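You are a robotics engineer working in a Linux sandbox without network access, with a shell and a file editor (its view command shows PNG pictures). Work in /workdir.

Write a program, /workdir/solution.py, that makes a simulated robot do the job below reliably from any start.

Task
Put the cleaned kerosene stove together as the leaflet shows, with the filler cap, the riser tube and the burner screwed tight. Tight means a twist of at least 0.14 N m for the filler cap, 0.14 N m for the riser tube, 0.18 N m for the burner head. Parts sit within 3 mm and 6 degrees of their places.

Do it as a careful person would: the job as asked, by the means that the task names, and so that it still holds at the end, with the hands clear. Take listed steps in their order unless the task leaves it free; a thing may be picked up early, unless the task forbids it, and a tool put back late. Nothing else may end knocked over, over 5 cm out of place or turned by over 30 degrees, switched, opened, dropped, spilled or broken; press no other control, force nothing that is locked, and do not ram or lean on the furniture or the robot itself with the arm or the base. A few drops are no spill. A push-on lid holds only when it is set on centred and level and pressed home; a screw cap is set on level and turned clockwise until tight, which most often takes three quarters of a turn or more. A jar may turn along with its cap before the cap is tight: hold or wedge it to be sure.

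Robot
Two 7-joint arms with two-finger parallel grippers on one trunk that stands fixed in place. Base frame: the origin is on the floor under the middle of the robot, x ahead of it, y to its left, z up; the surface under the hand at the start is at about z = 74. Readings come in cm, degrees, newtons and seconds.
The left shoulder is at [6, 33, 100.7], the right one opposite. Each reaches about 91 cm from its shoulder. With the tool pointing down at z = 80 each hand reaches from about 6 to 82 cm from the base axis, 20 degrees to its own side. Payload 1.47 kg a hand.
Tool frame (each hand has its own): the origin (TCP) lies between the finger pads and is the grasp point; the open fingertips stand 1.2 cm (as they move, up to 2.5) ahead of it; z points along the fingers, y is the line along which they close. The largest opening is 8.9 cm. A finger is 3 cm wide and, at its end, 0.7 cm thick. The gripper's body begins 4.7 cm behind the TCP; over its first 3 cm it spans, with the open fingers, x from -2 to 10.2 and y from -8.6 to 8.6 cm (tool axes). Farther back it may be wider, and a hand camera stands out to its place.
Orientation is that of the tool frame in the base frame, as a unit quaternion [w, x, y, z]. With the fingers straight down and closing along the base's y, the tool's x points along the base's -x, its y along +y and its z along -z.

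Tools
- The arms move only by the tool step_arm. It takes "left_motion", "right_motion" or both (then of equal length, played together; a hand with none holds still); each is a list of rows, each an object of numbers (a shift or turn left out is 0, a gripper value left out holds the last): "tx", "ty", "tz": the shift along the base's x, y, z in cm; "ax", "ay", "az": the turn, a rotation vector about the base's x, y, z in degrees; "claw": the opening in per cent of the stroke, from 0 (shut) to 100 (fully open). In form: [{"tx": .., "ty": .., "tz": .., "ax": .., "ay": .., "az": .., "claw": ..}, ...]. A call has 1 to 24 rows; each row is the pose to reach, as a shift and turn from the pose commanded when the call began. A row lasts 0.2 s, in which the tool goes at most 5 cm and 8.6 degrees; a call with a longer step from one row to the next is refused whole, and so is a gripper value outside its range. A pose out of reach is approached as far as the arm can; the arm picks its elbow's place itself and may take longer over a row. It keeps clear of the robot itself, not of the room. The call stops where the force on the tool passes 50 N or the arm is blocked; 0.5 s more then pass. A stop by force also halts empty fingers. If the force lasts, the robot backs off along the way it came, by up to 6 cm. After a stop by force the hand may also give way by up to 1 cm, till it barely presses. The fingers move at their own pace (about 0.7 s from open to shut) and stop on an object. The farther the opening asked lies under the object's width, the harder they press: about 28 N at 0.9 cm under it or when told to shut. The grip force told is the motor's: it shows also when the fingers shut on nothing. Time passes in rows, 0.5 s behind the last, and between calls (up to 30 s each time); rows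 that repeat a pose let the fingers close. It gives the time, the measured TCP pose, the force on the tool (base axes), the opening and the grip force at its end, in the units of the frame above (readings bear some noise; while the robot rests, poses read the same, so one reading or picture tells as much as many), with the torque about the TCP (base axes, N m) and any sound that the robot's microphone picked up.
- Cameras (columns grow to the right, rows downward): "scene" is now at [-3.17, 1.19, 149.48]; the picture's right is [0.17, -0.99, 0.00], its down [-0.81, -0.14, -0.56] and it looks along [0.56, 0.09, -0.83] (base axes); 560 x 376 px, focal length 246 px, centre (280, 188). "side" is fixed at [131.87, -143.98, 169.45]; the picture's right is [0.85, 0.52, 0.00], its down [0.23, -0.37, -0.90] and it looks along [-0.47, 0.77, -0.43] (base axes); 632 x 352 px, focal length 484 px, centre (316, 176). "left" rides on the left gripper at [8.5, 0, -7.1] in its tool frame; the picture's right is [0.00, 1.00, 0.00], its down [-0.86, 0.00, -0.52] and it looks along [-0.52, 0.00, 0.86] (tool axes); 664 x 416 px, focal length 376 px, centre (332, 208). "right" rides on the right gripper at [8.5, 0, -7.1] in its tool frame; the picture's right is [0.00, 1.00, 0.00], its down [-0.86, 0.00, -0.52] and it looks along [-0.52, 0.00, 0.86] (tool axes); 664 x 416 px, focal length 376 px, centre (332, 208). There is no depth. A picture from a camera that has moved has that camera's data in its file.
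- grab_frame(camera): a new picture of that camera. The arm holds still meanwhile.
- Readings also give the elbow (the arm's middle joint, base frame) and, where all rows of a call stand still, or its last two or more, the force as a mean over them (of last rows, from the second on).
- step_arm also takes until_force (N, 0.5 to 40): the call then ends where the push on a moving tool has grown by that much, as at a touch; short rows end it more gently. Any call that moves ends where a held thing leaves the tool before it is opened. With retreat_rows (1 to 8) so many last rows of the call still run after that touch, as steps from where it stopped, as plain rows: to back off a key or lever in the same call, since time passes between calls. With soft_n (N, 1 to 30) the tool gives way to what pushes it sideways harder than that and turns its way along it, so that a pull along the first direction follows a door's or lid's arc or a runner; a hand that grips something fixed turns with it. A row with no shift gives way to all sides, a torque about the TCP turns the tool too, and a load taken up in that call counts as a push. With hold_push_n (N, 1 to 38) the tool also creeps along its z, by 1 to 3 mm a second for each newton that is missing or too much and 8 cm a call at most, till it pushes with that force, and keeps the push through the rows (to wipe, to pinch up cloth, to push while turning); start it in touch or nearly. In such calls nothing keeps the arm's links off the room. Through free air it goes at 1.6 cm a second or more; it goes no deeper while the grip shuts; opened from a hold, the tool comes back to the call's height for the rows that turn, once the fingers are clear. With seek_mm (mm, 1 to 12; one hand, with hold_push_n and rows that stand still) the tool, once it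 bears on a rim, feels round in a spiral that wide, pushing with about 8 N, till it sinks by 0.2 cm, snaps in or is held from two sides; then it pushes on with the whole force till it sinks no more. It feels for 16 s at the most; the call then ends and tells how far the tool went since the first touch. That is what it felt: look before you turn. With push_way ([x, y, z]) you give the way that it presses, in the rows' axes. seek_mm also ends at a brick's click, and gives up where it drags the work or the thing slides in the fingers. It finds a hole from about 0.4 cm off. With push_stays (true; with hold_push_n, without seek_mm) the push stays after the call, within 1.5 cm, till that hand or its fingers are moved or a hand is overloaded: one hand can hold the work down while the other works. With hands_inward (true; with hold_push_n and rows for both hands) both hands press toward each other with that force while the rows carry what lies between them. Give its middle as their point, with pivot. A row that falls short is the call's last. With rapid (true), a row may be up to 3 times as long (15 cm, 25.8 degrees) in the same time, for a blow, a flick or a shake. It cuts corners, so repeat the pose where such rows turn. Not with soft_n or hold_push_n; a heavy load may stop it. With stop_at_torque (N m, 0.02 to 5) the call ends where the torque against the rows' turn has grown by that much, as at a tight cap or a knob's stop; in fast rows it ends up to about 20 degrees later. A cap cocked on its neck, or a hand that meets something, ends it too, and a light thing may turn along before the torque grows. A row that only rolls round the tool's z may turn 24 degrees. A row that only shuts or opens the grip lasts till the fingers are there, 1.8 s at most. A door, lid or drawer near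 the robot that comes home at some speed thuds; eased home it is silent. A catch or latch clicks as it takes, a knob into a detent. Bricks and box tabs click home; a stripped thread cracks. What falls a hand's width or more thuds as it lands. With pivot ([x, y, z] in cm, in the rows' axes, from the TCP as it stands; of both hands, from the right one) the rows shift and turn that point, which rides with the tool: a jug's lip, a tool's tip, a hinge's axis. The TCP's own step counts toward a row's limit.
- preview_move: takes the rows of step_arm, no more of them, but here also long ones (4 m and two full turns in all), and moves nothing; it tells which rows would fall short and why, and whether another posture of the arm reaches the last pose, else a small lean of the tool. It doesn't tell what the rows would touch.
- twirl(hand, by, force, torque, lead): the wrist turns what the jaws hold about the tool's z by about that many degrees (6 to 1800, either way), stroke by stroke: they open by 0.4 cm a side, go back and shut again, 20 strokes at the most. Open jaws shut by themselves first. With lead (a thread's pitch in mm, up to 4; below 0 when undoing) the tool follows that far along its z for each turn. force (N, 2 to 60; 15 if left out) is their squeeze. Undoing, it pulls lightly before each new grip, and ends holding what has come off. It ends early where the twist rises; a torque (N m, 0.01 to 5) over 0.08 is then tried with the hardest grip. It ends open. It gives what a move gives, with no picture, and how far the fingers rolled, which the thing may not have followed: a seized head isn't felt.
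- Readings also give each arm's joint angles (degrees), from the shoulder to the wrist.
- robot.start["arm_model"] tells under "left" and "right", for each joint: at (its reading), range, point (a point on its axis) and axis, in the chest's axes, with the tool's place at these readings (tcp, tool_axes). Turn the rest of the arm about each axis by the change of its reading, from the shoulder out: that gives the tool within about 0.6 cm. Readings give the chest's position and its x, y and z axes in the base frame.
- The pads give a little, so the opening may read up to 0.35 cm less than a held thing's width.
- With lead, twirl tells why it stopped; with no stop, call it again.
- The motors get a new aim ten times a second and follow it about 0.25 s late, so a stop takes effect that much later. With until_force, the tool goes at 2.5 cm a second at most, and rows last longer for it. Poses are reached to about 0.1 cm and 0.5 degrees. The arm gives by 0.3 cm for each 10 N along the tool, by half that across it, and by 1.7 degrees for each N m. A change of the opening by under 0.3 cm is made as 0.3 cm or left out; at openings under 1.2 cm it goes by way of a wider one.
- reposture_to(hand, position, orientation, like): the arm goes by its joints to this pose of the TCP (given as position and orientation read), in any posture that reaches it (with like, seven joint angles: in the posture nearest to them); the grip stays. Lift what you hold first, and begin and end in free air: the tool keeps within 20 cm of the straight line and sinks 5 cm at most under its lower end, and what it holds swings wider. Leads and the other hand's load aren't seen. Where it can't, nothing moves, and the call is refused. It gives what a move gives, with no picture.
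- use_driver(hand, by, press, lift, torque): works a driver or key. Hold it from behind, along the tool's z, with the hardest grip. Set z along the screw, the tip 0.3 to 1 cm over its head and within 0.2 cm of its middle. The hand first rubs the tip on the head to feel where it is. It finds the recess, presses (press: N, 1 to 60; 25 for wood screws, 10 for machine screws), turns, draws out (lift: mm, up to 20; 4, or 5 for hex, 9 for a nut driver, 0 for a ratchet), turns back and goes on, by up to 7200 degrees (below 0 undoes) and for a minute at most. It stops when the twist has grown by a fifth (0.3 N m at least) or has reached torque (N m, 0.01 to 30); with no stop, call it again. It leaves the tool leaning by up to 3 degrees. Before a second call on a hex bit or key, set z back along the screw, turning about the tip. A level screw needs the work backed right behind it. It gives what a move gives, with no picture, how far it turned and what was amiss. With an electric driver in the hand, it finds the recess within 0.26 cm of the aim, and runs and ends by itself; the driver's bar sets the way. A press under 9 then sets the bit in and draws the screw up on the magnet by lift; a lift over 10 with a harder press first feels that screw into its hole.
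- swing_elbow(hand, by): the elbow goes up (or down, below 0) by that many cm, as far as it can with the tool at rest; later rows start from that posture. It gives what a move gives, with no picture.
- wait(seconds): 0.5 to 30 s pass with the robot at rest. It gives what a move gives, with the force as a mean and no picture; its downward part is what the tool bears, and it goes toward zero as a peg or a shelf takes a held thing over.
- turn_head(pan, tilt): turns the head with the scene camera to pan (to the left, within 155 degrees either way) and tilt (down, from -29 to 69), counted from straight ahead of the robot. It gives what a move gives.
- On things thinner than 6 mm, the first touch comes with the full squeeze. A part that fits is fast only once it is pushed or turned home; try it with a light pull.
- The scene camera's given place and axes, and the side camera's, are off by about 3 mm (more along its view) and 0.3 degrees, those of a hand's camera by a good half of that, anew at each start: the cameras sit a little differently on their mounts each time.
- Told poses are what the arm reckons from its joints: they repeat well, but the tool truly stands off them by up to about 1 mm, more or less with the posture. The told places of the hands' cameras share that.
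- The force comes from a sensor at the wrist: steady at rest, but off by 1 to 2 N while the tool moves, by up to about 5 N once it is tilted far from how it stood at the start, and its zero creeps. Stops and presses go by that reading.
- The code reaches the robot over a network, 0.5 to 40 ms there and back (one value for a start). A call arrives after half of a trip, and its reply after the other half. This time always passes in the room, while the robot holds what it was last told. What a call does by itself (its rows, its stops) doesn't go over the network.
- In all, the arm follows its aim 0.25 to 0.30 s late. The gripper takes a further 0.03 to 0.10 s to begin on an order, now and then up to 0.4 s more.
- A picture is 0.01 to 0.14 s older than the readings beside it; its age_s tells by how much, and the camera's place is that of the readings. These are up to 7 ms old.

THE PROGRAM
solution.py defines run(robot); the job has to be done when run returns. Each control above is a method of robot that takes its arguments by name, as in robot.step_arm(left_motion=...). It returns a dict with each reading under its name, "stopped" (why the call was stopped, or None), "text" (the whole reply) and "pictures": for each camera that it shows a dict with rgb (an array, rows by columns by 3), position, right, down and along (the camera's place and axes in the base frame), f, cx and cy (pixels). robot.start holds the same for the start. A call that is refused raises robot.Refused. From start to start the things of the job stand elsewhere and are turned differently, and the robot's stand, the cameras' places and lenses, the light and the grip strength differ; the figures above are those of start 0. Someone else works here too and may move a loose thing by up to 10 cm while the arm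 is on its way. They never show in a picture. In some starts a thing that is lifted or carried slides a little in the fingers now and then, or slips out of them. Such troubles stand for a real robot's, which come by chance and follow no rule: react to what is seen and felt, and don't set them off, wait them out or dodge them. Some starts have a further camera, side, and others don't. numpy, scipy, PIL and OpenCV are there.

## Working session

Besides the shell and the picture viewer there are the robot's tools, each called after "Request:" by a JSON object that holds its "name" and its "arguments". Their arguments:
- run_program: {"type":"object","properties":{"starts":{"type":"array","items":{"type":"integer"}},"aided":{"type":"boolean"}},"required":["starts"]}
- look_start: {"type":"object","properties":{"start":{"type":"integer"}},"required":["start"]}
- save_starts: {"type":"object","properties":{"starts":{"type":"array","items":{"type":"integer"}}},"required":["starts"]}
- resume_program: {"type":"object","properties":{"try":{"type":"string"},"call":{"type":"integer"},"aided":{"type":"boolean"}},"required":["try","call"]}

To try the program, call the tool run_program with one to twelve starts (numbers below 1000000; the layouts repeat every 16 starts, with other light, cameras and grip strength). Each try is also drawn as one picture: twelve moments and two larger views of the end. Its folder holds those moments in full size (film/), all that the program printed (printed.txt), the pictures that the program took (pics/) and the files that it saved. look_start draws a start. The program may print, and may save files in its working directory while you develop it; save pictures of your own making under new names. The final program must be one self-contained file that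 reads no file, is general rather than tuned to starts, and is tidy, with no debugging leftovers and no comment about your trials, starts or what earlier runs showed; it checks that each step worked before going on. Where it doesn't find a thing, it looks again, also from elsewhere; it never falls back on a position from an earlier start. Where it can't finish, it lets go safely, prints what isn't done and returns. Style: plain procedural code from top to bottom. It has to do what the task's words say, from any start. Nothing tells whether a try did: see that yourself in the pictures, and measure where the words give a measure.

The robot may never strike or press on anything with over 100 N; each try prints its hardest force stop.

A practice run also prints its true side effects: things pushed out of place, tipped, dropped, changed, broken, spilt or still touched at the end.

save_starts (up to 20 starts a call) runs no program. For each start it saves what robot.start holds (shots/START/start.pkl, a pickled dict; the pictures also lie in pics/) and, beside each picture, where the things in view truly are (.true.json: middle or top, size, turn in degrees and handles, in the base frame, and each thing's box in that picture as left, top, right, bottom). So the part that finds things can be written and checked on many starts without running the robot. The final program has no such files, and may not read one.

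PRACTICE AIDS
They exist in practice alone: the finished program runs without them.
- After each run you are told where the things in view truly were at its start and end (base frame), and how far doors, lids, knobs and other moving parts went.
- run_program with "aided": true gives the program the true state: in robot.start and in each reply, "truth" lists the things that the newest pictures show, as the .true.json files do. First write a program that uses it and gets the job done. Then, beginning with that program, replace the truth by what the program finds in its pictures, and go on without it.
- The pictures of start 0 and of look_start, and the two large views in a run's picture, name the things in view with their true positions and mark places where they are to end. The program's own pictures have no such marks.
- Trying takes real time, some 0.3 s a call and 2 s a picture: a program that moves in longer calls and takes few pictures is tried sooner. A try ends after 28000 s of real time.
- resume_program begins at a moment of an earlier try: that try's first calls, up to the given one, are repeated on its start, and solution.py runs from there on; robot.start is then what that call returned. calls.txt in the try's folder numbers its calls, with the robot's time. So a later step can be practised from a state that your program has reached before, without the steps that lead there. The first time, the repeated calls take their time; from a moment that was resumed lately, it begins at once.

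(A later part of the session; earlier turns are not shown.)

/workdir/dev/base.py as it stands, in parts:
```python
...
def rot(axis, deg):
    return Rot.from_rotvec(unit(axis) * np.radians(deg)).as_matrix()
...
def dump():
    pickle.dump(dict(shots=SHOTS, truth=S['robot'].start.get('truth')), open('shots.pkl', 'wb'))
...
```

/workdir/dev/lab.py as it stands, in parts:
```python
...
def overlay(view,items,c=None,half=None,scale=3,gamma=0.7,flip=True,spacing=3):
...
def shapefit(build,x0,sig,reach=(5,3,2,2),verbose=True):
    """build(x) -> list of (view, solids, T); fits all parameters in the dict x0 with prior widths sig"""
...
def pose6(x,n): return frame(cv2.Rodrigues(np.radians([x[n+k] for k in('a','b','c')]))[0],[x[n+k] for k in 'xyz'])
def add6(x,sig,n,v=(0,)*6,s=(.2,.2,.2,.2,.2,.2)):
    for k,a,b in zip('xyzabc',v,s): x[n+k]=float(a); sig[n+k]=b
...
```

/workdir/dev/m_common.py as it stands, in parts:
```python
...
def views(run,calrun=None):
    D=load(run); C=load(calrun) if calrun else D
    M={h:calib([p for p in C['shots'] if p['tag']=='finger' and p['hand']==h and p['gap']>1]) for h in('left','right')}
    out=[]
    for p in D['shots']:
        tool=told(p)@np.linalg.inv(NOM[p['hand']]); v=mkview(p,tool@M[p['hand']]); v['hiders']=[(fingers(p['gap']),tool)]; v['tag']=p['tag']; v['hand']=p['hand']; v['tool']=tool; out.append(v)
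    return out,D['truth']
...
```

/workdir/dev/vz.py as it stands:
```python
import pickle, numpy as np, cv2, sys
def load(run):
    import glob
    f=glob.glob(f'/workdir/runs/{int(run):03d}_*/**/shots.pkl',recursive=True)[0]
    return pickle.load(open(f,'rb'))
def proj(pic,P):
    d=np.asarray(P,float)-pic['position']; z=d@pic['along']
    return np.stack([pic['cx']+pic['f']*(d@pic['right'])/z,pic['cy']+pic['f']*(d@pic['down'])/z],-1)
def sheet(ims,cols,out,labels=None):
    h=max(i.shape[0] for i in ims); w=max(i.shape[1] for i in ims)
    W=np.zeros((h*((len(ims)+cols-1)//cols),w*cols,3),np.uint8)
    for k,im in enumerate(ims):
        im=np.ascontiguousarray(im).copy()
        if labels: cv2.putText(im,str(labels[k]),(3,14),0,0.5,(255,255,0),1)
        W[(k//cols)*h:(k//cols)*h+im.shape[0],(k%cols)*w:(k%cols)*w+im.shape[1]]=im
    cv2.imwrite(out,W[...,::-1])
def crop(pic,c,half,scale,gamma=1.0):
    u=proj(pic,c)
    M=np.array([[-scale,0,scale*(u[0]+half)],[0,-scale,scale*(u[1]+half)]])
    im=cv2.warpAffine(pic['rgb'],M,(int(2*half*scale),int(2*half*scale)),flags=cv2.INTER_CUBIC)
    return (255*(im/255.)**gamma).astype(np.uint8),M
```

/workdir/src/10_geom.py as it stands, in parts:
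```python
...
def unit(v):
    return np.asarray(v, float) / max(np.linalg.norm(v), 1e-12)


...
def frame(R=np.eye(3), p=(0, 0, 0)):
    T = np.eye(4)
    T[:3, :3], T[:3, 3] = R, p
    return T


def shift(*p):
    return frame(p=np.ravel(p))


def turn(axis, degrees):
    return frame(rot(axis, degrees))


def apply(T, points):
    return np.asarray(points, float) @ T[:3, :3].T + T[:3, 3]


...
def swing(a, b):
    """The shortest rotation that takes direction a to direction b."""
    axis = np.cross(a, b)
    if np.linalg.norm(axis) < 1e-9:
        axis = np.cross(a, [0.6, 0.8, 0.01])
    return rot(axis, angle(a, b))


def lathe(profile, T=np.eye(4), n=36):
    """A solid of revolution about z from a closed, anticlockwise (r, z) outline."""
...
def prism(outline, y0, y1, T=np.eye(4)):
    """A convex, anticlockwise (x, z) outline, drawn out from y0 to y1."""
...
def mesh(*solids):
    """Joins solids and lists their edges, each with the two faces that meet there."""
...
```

View /workdir/tmp/a.png

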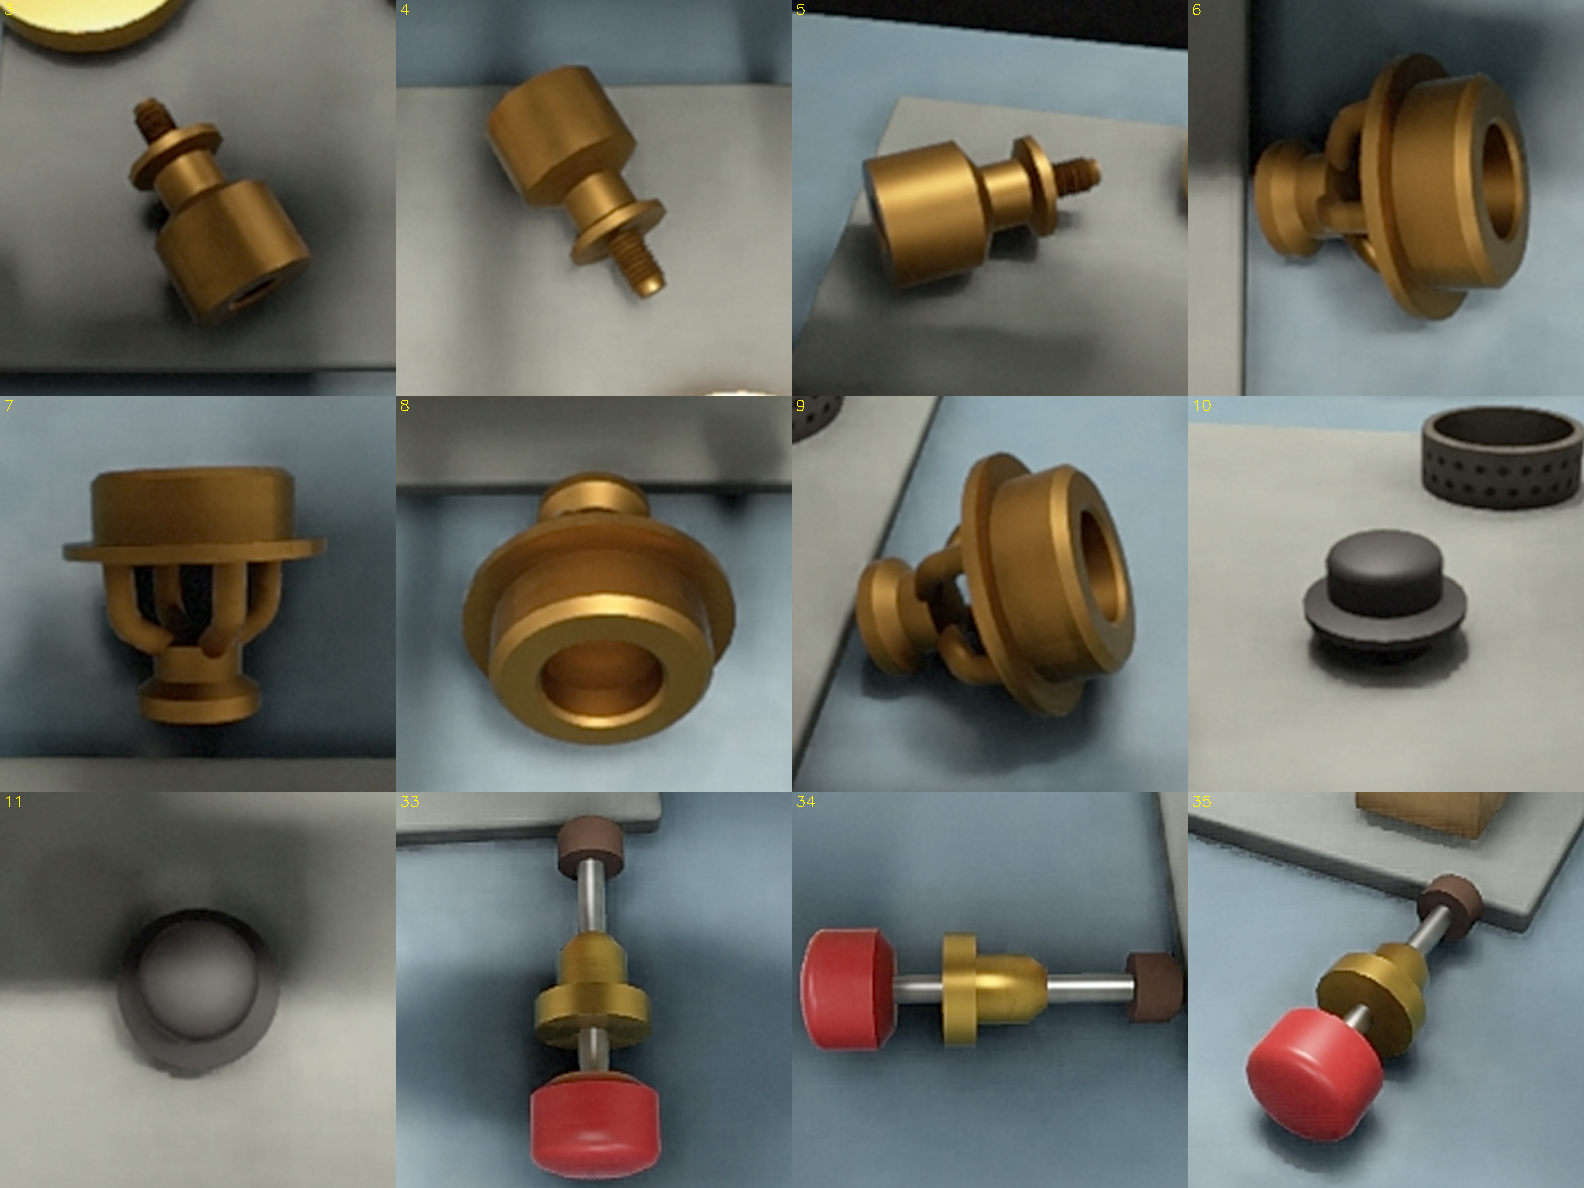

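```bash
cd /workdir/dev; cat > m_parts.py <<'E'
from lab import *
(A,TA),(B,TB)=pickle.load(open('/workdir/tmp/views.pkl','rb'))
cen=lambda T,n:np.array([t for t in T if t['name']==n][0]['centre'])
def P0(c,axis,H): return frame(swing(Z,axis),np.array(c)-unit(axis)*H/2)
def ax(az,tilt): return rot(Z,az)@rot(Y,tilt)@Z
parts={
'riser tube':(4.7,lambda x:[(0.55,0),(x['r1'],0),(x['r1'],x['z1']),(x['r2'],x['z2']),(x['r2'],x['z3']),(x['r3'],x['z4']),(x['r3'],x['z5']),(x['r4'],x['z5']),(x['r4'],x['H']-.15),(x['r4']-.1,x['H']),(0,x['H']),(0,1.2),(.55,1.2)],
  dict(r1=1.38,z1=1.8,r2=.68,z2=2.2,z3=3.05,r3=1.0,z4=3.25,z5=3.45,r4=.36,H=4.7),ax(119,90),[3,4,5]),
'burner head':(4.9,lambda x:[(0.4,0),(x['r1'],0),(x['r1'],x['z1']),(x['r2'],x['z2']),(x['r2'],x['z3']),(0.5,x['z3']),(.5,x['z4']),(x['r3'],x['z4']),(x['r3'],x['z5']),(x['r4'],x['z5']),(x['r4'],x['z6']),(x['r5'],x['H']),(x['r6'],x['H']),(x['r7'],x['H']-.15),(x['r7'],x['z7']),(0,x['z7']),(0,1),(.4,1)],
  dict(r1=1.3,z1=.35,r2=.95,z2=.7,z3=1.4,z4=3.2,r3=2.7,z5=3.45,r4=2.1,z6=4.7,r5=1.9,H=4.9,r6=1.2,r7=1.05,z7=3.7),ax(91,64),[6,7,8,9]),
'pump plunger':(7.3,lambda x:[(0,0),(x['r1'],0),(x['r1'],x['z1']),(x['r2'],x['z1']),(x['r2'],x['z2']),(x['r3'],x['z2']),(x['r4'],x['z3']),(x['r4'],x['z4']),(x['r5'],x['z4']),(x['r5'],x['z5']),(x['r2'],x['z5']),(x['r2'],x['z6']),(x['r6'],x['z6']),(x['r7'],x['z7']),(x['r7'],x['z8']),(x['r8'],x['H']),(0,x['H'])],
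  dict(r1=.68,z1=.8,r2=.28,z2=2.6,r3=.4,z3=3.0,r4=.68,z4=3.9,r5=1.1,z5=4.5,z6=5.55,r6=.8,z7=5.85,r7=1.2,z8=7.0,r8=.8,H=7.3),ax(0,89),[33,34,35]),
'flame cap':(2.3,lambda x:[(0,0),(x['r1'],0),(x['r1'],x['z1']),(x['r2'],x['z1']),(x['r2'],x['z2']),(x['r3'],x['z3']),(x['r3'],x['z4']),(x['r4'],x['H']-.08),(0,x['H'])],
  dict(r1=1.0,z1=.8,r2=1.7,z2=1.0,r3=1.2,z3=1.2,z4=2.05,r4=.85,H=2.3),Z,[10,11]),
'filler cap':(1.6,lambda x:[(.55,0),(x['r1'],0),(x['r1'],x['z1']),(x['r2'],x['z2']),(0,x['H']),(0,1.2),(.55,1.2)],dict(r1=1.5,z1=1.3,r2=.9,z2=1.5,H=1.6),Z,[12,3,4,5,10]),
'spirit cup':(1.2,lambda x:[(x['r0'],0),(x['r1'],0),(x['r1'],x['H']),(x['r2'],x['H']),(x['r2'],x['z1']),(x['r0'],x['z1'])],dict(r0=.45,r1=2.7,H=1.2,r2=2.52,z1=.15),Z,[13,3,11]),
'flame ring':(1.8,lambda x:[(x['r0'],0),(x['r1'],0),(x['r1'],x['H']),(x['r0'],x['H'])],dict(r0=2.2,r1=2.5,H=1.8),Z,[10,6,8,11]),
'pan ring':(1.0,lambda x:[(x['r0'],0),(x['r1'],0),(x['r1'],x['H']),(x['r2'],x['H']),(x['r2']-.1,x['z1']),(x['r3']+.1,x['z1']),(x['r3'],x['H']),(x['r0'],x['H'])],dict(r0=6.0,r1=8.9,H=1.0,r2=8.3,z1=.8,r3=6.6),Z,[14,15,6]),
}
ims=[]
for n,(H,prof,x,axis,ib) in parts.items():
    sig={k:.12 for k in x}; sig['H']=.03
    groups=[('_b',P0(cen(TB,n),axis,H),[B[i] for i in ib])]
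    va=[v for v in A if v['tag']==n or (v['tag'],n) in(('pan','pan ring'),('plunger','pump plunger'))]
    if n!='flame ring': groups.append(('_a',P0(cen(TA,n),Z,H),va))
    for g,T,vs in groups:
        add6(x,sig,g,s=(.15,.15,.15,2 if T[2,2]<.99 else .1,2 if T[2,2]<.99 else .1,0))
        for k in range(len(vs)): add6(x,sig,g+str(k),s=(.05,.05,.05,0,0,0))
    def build(x):
        sol=[lathe(prof(x),n=72 if n=='pan ring' else 36)]
        return [(v,sol,pose6(x,g+str(k))@T@pose6(x,g)) for g,T,vs in groups for k,v in enumerate(vs)]
    print(n); x=shapefit(build,x,sig,(7,5,3,2,2))
    for g,T,vs in groups: print('   off',g,apply(T@pose6(x,g),[0,0,H/2])-apply(T,[0,0,H/2]))
    Bd=build(x); m=mesh(*Bd[0][1])
    for i in {'pan ring':(0,1),'riser tube':(1,4),'burner head':(1,4),'pump plunger':(1,),'flame cap':(0,),'filler cap':(0,),'spirit cup':(0,),'flame ring':(0,)}[n]: ims.append(overlay(Bd[i][0],[(m,Bd[i][2])],scale=450))
sheet(ims,4,'/workdir/tmp/a.png')
E
python3 m_parts.py
```

```text
riser tube
support 0.637 r1=1.316 z1=1.794 r2=0.673 z2=2.188 z3=3.013 r3=1.064 z4=3.183 z5=3.392 r4=0.368 H=4.681
   off _b [-0.012  0.001  0.044]
   off _a [0.071 0.009 0.007]
burner head
support 0.629 r1=1.285 z1=0.408 r2=0.906 z2=0.722 z3=1.423 z4=3.191 r3=2.677 z5=3.496 r4=2.086 z6=4.677 r5=1.888 H=4.895 r6=1.225 r7=1.164 z7=3.639?
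   off _b [-0.088  0.023 -0.024]
   off _a [-0.027 -0.01   0.036]
pump plunger
support 0.702 r1=0.689 z1=0.847 r2=0.268 z2=2.556 r3=0.392? z3=2.947? r4=0.675 z4=3.944 r5=1.124 z5=4.556 z6=5.553 r6=0.782? z7=5.847 r7=1.185 z8=6.977 r8=0.760? H=7.254
   off _b [-0.027 -0.05  -0.041]
   off _a [0.234 0.051 0.138]
flame cap
support 0.525 r1=1.369 z1=1.066 r2=1.690 z2=1.071 r3=1.173 z3=1.238 z4=2.074 r4=0.943? H=2.310
   off _b [-0.05  -0.003 -0.017]
   off _a [-0.005  0.013 -0.009]
filler cap
support 0.636 r1=1.416 z1=1.404 r2=0.900? z2=1.500? H=1.600
   off _b [-0.016 -0.007 -0.025]
   off _a [ 0.03   0.011 -0.034]
spirit cup
support 0.569 r0=0.339 r1=2.624 H=0.953 r2=2.626 z1=0.025
   off _b [-0.037 -0.025  0.108]
   off _a [ 0.004 -0.012  0.104]
flame ring
support 0.470 r0=2.335 r1=2.330 H=1.774
   off _b [ 0.031 -0.121 -0.056]
pan ring
support 0.611 r0=6.190 r1=8.890 H=0.955 r2=8.391 z1=0.696 r3=6.701
   off _b [-0.067  0.042 -0.054]
   off _a [ 0.083 -0.006 -0.045]
```

View /workdir/tmp/a.png

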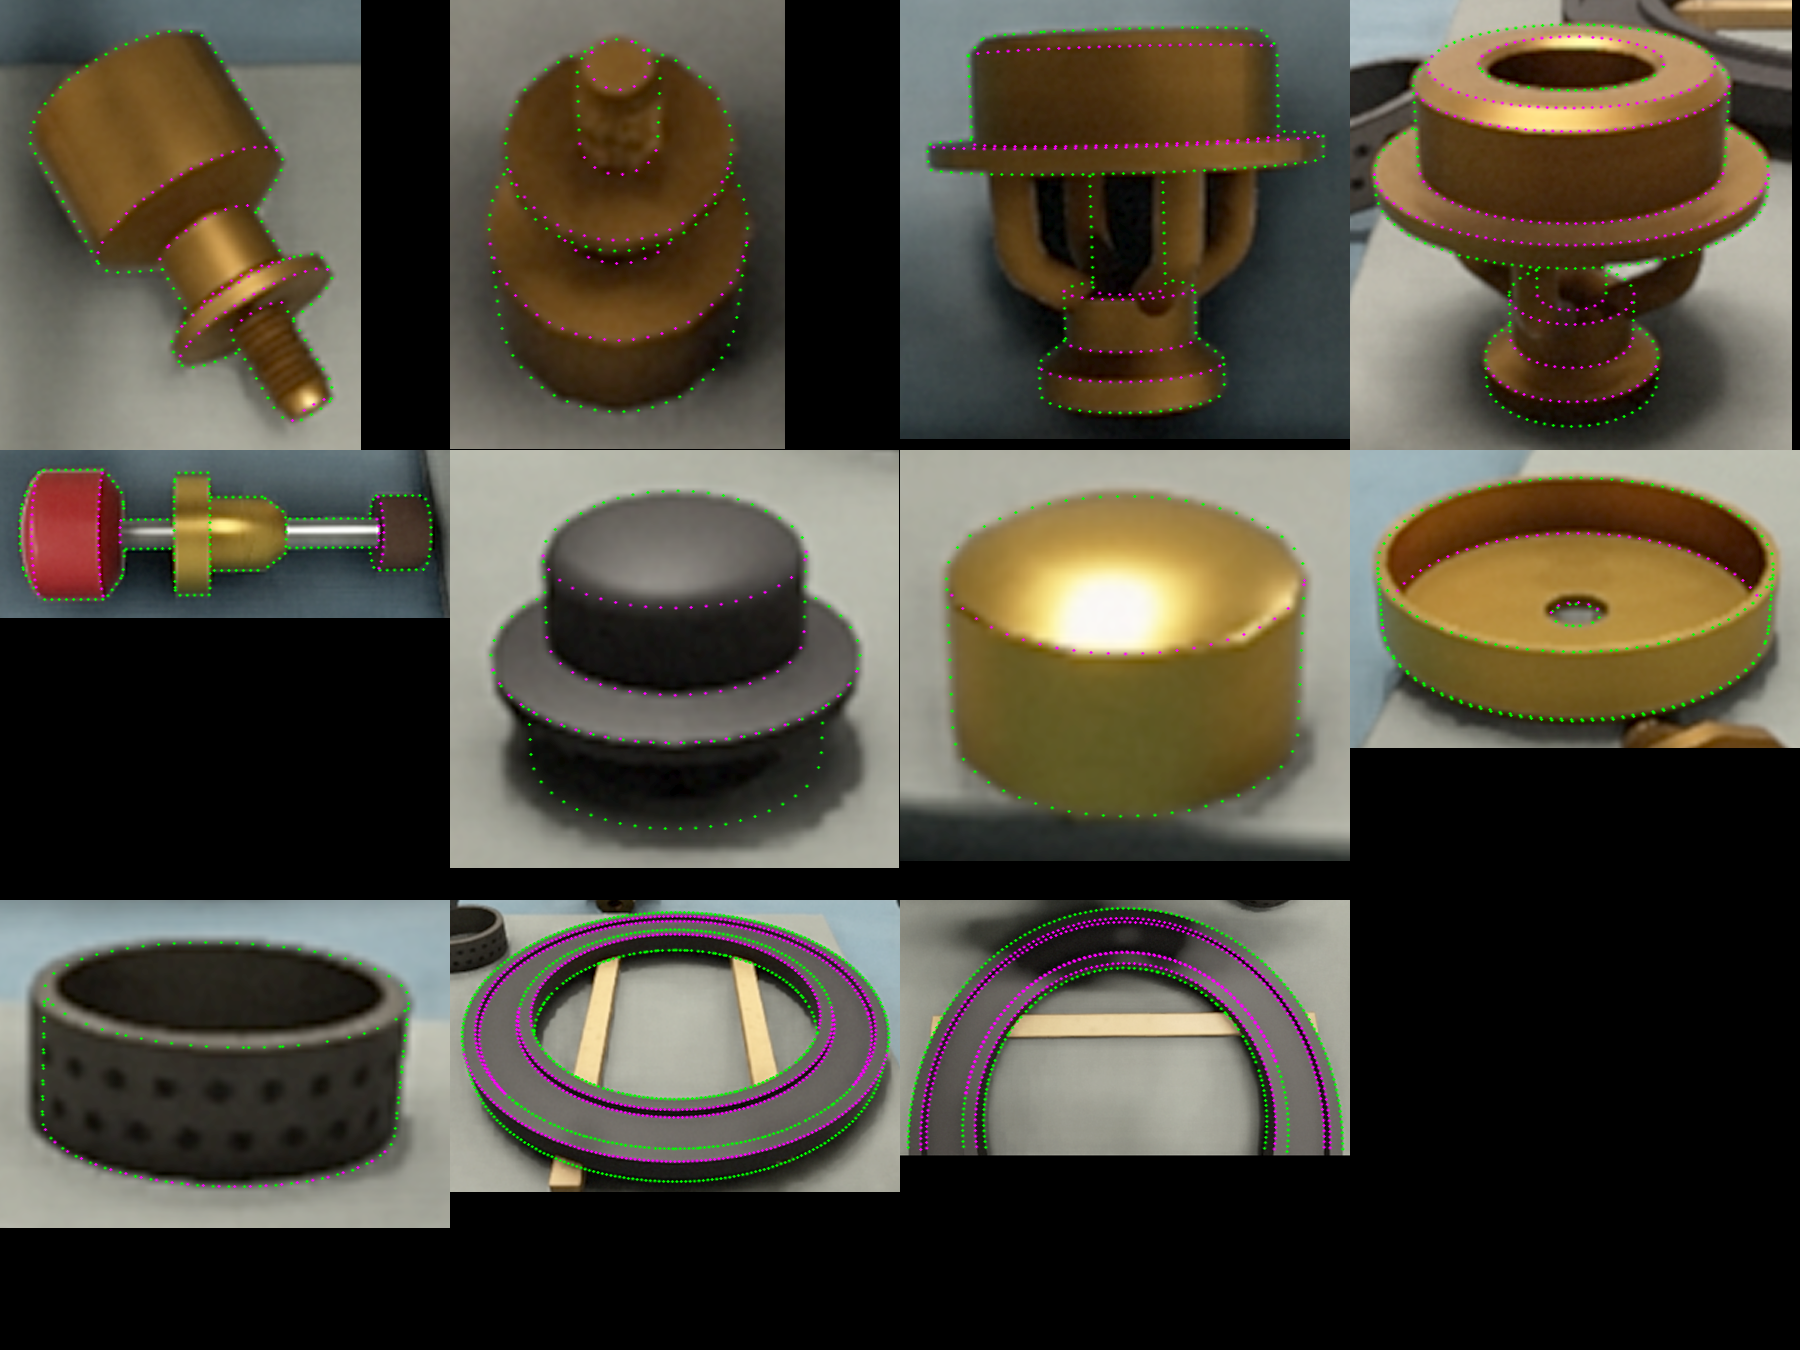

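```bash
cd /workdir/dev; cat > m_tank.py <<'E'
from lab import *
(A,TA),(B,TB)=pickle.load(open('/workdir/tmp/views.pkl','rb'))
tt=lambda T,n:[t for t in T if t['name']==n][0]
def tank(x):
    out=[lathe([(0,0),(x['rb'],0),(x['rb'],x['zb']),(x['R'],x['z0']),(x['R'],x['z1']),(x['r2'],x['z2']),(x['r3'],x['z3']),(x['r4'],x['z4']),(0,x['z5'])],n=48)]
    def stud(rb,zb,zs,T): return lathe([(0,6),(rb,6),(rb,zb),(x['rs'],zb),(x['rs'],zs-.15),(x['rs']-.1,zs),(0,zs)],T,24)
    out.append(stud(x['cr'],x['cb'],x['cs'],np.eye(4)))
    out.append(stud(x['fr'],x['fb'],x['fs'],turn(Z,x['fa'])@shift(x['fd'],0,0)))
    out.append(lathe([(0,-6),(x['to'],-6),(x['to'],0),(x['tc'],0),(x['ti'],-.15),(x['ti'],-3),(0,-3)],shift(x['tx'],0,x['tz'])@turn(Y,x['ta']),24))
    for a in(60,180,300):
        T=turn(Z,a)@shift(x['sr'],0,0)
        o=[(-x['sa'],-x['sw']),(x['sb'],-x['sw']),(x['sb'],x['sw']),(-x['sa'],x['sw'])]; i=[(-x['hl'],-x['hw']),(x['hl'],-x['hw']),(x['hl'],x['hw']),(-x['hl'],x['hw'])]
        V=[(*p,z) for ring,z in((o,x['s0']),(o,x['s1']),(i,x['s1']),(i,x['s0'])) for p in ring]
        F=[f for r in range(4) for k in range(4) for m,q in[((k+1)%4,(r+1)%4)] for f in((r*4+k,r*4+m,q*4+m),(r*4+k,q*4+m,q*4+k))]
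        out.append((apply(T,V),np.array(F)))
    return out
x=dict(rb=7.2,zb=.5,R=7.8,z0=.8,z1=4.2,r2=7.2,z2=5.4,r3=5.4,z3=7.1,r4=2.8,z4=7.8,z5=8.0,rs=.48,cr=1.2,cb=8.8,cs=9.9,fr=1.1,fb=8.6,fs=9.5,fa=120,fd=5.2,to=1.05,tc=.8,ti=.75,tx=9.2,tz=10.0,ta=45,sr=8.9,sa=1.6,sb=.85,sw=.6,hl=.55,hw=.3,s0=1.0,s1=4.8)
try: x=pickle.load(open('/workdir/tmp/tankx.pkl','rb'))
except: pass
G=[('_b',tt(TB,'stove tank'),[v for v in B if v['tag']=='stove tank']),('_a',tt(TA,'stove tank'),[A[i] for i in(14,15,16,18,19,21,22,25)])]
def T0(t): return shift(t['centre'][0],t['centre'][1],74)@turn(Z,t['yaw']-90)
if __name__=='__main__':
    ims=[overlay(v,[(mesh(*tank(x)),T0(G[0][1]))],scale=660,half=(200,150),spacing=4) for v in (B[16],B[18],B[21])]+[overlay(v,[(mesh(*tank(x)),T0(G[1][1]))],scale=660,half=(200,150),spacing=4) for v in (A[25],)]
    ims+=[overlay(B[i],[],scale=660,c=(332,208),half=(200,150)) for i in(28,29)]
    sheet(ims,3,'/workdir/tmp/a.png')
E
python3 m_tank.py
```

```text
(no output)
```

View /workdir/tmp/a.png

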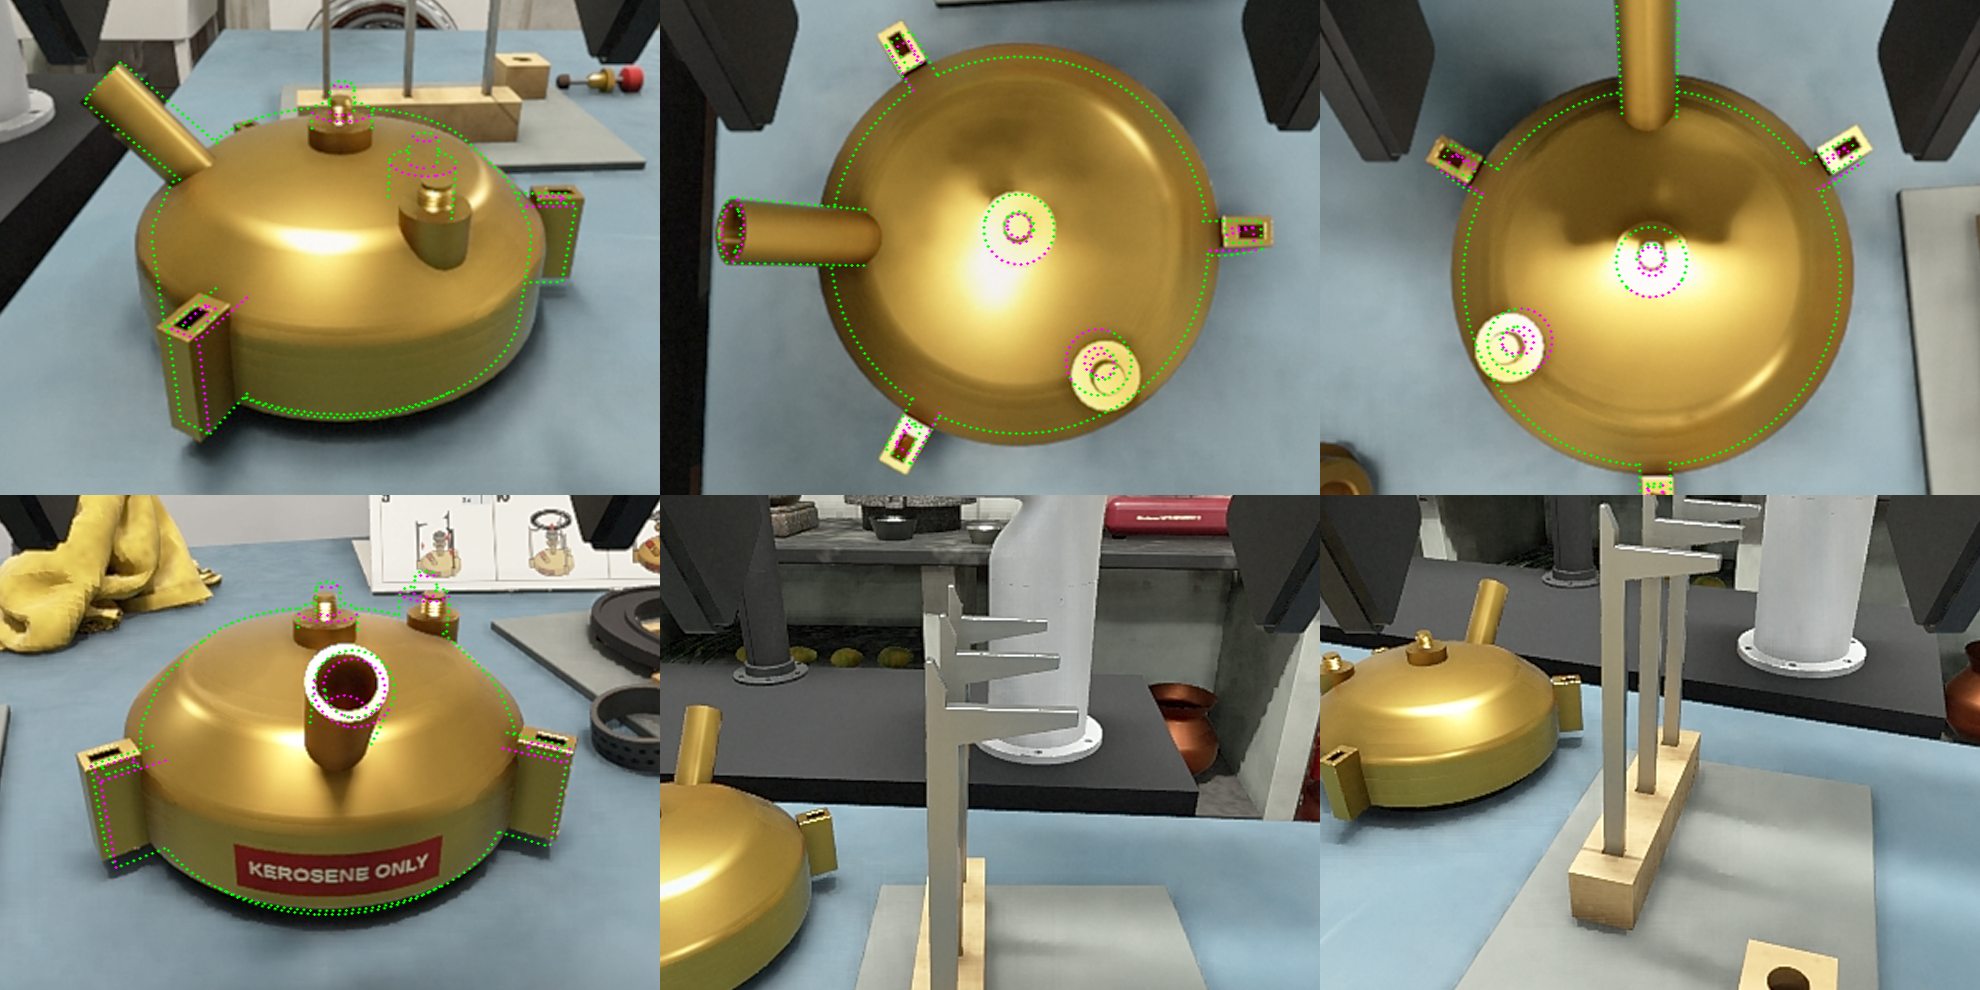

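```bash
cd /workdir/dev; cat > m_tank2.py <<'E'
from m_tank import *
x.update(R=8.35,rb=7.4,zb=.6,z0=1.2,z1=4.0,r2=7.7,z2=5.1,r3=5.6,z3=6.9,z4=7.6,z5=7.8,cb=8.55,cs=9.6,fd=5.85,fb=8.0,fs=9.0,fr=1.15,sr=9.15,sb=.9,sw=.66,s1=5.0,s0=1.2)
sig={k:.15 for k in x}; sig.update(ta=2,fa=1,sa=0,r4=0,rb=0,zb=0,r2=0,r3=0,hl=.02,hw=.02,tc=.02,ti=.02)
for g,t,vs in G:
    add6(x,sig,g,s=(.1,.1,.03,0,0,.5))
    for k in range(len(vs)): add6(x,sig,g+str(k),s=(.06,.06,.06,0,0,0))
def build(x):
    sol=tank(x); return [(v,sol,pose6(x,g+str(k))@T0(t)@pose6(x,g)) for g,t,vs in G for k,v in enumerate(vs)]
x=shapefit(build,x,sig,(7,5,3,2))
sig.update(hl=.1,hw=.1,tc=.1,ti=.1)
x=shapefit(build,x,sig,(2,2,1.5))
for g,t,vs in G:
    print(g,[round(x[g+k],2) for k in 'xyzc'],np.array([[x[g+str(i)+k] for k in 'xyz'] for i in range(len(vs))]).round(2).tolist())
Bd=build(x); m=mesh(*Bd[0][1])
ims=[overlay(Bd[i][0],[(m,Bd[i][2])],scale=660,half=(170,125),spacing=4) for i in(0,1,12,16)]
# legs: origin at the foot, x toward the arm, z up
def leg(x):
    w=x['w'];t=x['t']
    return [prism([(x['ch']-w,0),(w-x['ch'],0),(w,.6),(w,x['za']),(x['hx'],x['H']),(-w,x['H']),(-w,.6)],-t,t),prism([(w,x['zb']),(x['ax'],x['zc']),(x['ax'],x['za']),(w,x['za'])],-t,t)]
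def leg(x):
    w=x['w'];t=x['t']
    return [prism([(x['ch']-w,0),(w-x['ch'],0),(w,.6),(w,x['zb']),(x['ax'],x['zc']),(x['ax'],x['za']),(x['hb'],x['za']),(x['hb'],x['zh']),(x['hx'],x['H']),(-w,x['H']),(-w,.6)],-t,t)]
y=dict(w=.5,t=.25,ch=.2,zb=16.6,ax=4.0,zc=17.2,za=17.6,hb=0,zh=18.3,hx=-.3,H=19.1)
pickle.dump(x,open('/workdir/tmp/tankfit.pkl','wb'))
def legq(x):
    w=x['w'];t=x['t']
    return [prism([(x['ch']-w,0),(w-x['ch'],0),(w,.6),(w,x['za']),(-w,x['za']),(-w,.6)],-t,t),prism([(w,x['zb']),(x['ax'],x['zc']),(x['ax'],x['za']),(w,x['za'])],-t,t),prism([(-w,x['za']),(x['hb'],x['za']),(x['hb'],x['zh']),(x['hx'],x['H']),(-w,x['H'])],-t,t)]
def rack(x): return [box(-x['bx'],x['bx'],-x['by'],x['by'],.8,x['bz']),box(x['p0'],x['p1'],x['q0'],x['q1'],0,.8),box(x['k0'],x['k1'],x['l0'],x['l1'],.8,x['kz'])]
y.update(bx=1.5,by=8,bz=3.8,p0=-4.7,p1=13.3,q0=-14.7,q1=9.3,k0=6,k1=10,l0=-12,l1=-8,kz=3.8)
sg={k:.2 for k in y}; sg.update(ch=0,w=.03,t=.02,H=.03,k0=1,k1=1,l0=1,l1=1)
LG=[]
for g,T,vs in(('_b',TB,B[28:33]),('_a',TA,A[20:25])):
    L=sorted([t for t in T if t['name']=='stove leg'],key=lambda t:t['centre'][0]); r=tt(T,'leg rack')
    Tr=shift(L[1]['centre'][0],L[1]['centre'][1],74)@turn(Z,r['yaw']+180)@shift(-1.75,0,0)
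    print('rack centre in bar frame',apply(np.linalg.inv(Tr),r['centre']))
    add6(y,sg,g,s=(.3,.3,.02,0,0,.5))
    for k in range(3): add6(y,sg,g+'L%d'%k,s=(.03,.03,0,.7,.7,2))
    for k in range(len(vs)): add6(y,sg,g+str(k),s=(.06,.06,.06,0,0,0))
    LG.append((g,Tr,vs))
def build2(y):
    s=legq(y); r=rack(y); out=[]
    for g,Tr,vs in LG:
        for k,v in enumerate(vs):
            T=pose6(y,g+str(k))@Tr@pose6(y,g)
            out.append((v,r+[(apply(shift(0,5.5*(j-1),.8)@pose6(y,g+'L%d'%j),a),f) for j in range(3) for a,f in s],T))
    return out
y=shapefit(build2,y,sg,(12,8,5,3,2,2))
for g,Tr,vs in LG: print(g,[round(y[g+k],2) for k in 'xyzc'],np.array([[y[g+'L'+str(i)+k] for k in 'xyabc'] for i in range(3)]).round(2).tolist())
Bd=build2(y)
ims+=[overlay(Bd[0][0],[(mesh(*Bd[0][1]),Bd[0][2])],scale=660,c=(320,210),half=(85,62),spacing=2),overlay(Bd[7][0],[(mesh(*Bd[7][1]),Bd[7][2])],scale=660,c=(332,208),half=(190,140),spacing=4)]
sheet(ims,3,'/workdir/tmp/a.png')
E
python3 m_tank2.py
```

```text
support 0.660 R=8.328 z0=1.100 z1=4.295 z2=5.127 z3=6.659 z4=7.600? z5=7.800? rs=0.491 cr=1.308 cb=8.330 cs=9.330 fr=1.206 fb=7.326 fs=8.412 fa=119.882? fd=5.995 to=1.070 tc=0.817 ti=0.767 tx=9.198 tz=9.949 ta=40.380? sr=9.288 sb=0.830 sw=0.603 hl=0.525 hw=0.273 s0=1.136 s1=5.098
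support 0.654 R=8.360 z0=1.072 z1=4.187 z2=5.074 z3=6.599 z4=7.600? z5=7.800? rs=0.495 cr=1.311 cb=8.269 cs=9.266 fr=1.209 fb=7.261 fs=8.310 fa=119.902? fd=6.008 to=1.072 tc=0.820 ti=0.788 tx=9.214 tz=9.896 ta=40.275? sr=9.306 sb=0.827 sw=0.605 hl=0.517 hw=0.271 s0=1.073 s1=5.035
_b [np.float64(0.09), np.float64(0.03), np.float64(0.03), np.float64(0.53)] [[0.03, -0.06, 0.1], [0.01, 0.05, 0.03], [0.04, 0.08, -0.05], [0.0, -0.01, 0.05], [-0.03, -0.03, 0.02], [-0.1, 0.04, -0.05], [-0.02, -0.05, 0.03], [-0.01, -0.09, -0.03], [0.05, 0.07, 0.03]]
_a [np.float64(-0.12), np.float64(-0.06), np.float64(0.04), np.float64(-0.43)] [[0.06, 0.05, -0.06], [0.04, 0.01, -0.0], [0.05, -0.01, 0.06], [-0.13, -0.14, -0.06], [-0.23, -0.12, -0.02], [0.1, 0.08, 0.14], [0.02, 0.11, -0.0], [0.12, 0.03, 0.13]]
rack centre in bar frame [ 3.742 -3.046  1.9  ]
rack centre in bar frame [ 3.755 -2.926  1.9  ]
support 0.701 w=0.483 t=0.233 zb=16.509 ax=3.978 zc=17.202 za=17.663 hb=-0.486 zh=18.302? hx=-0.484 H=19.067 bx=1.586 by=7.473 bz=3.811 p0=-4.863 p1=12.875 q0=-14.886 q1=8.874 k0=7.202 k1=10.770 l0=-12.764 l1=-9.195 kz=3.825
_b [np.float64(-0.32), np.float64(0.13), np.float64(-0.01), np.float64(-0.23)] [[0.01, 0.0, -0.03, 1.39, -0.07], [0.0, -0.01, 0.05, 1.41, -0.09], [0.01, -0.02, 0.0, 1.37, 0.07]]
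_a [np.float64(-0.18), np.float64(-0.14), np.float64(0.02), np.float64(-0.1)] [[0.01, 0.01, -0.16, 1.34, -0.12], [0.01, 0.02, 0.04, 1.38, 0.14], [-0.01, -0.0, -0.02, 1.42, 0.14]]
```

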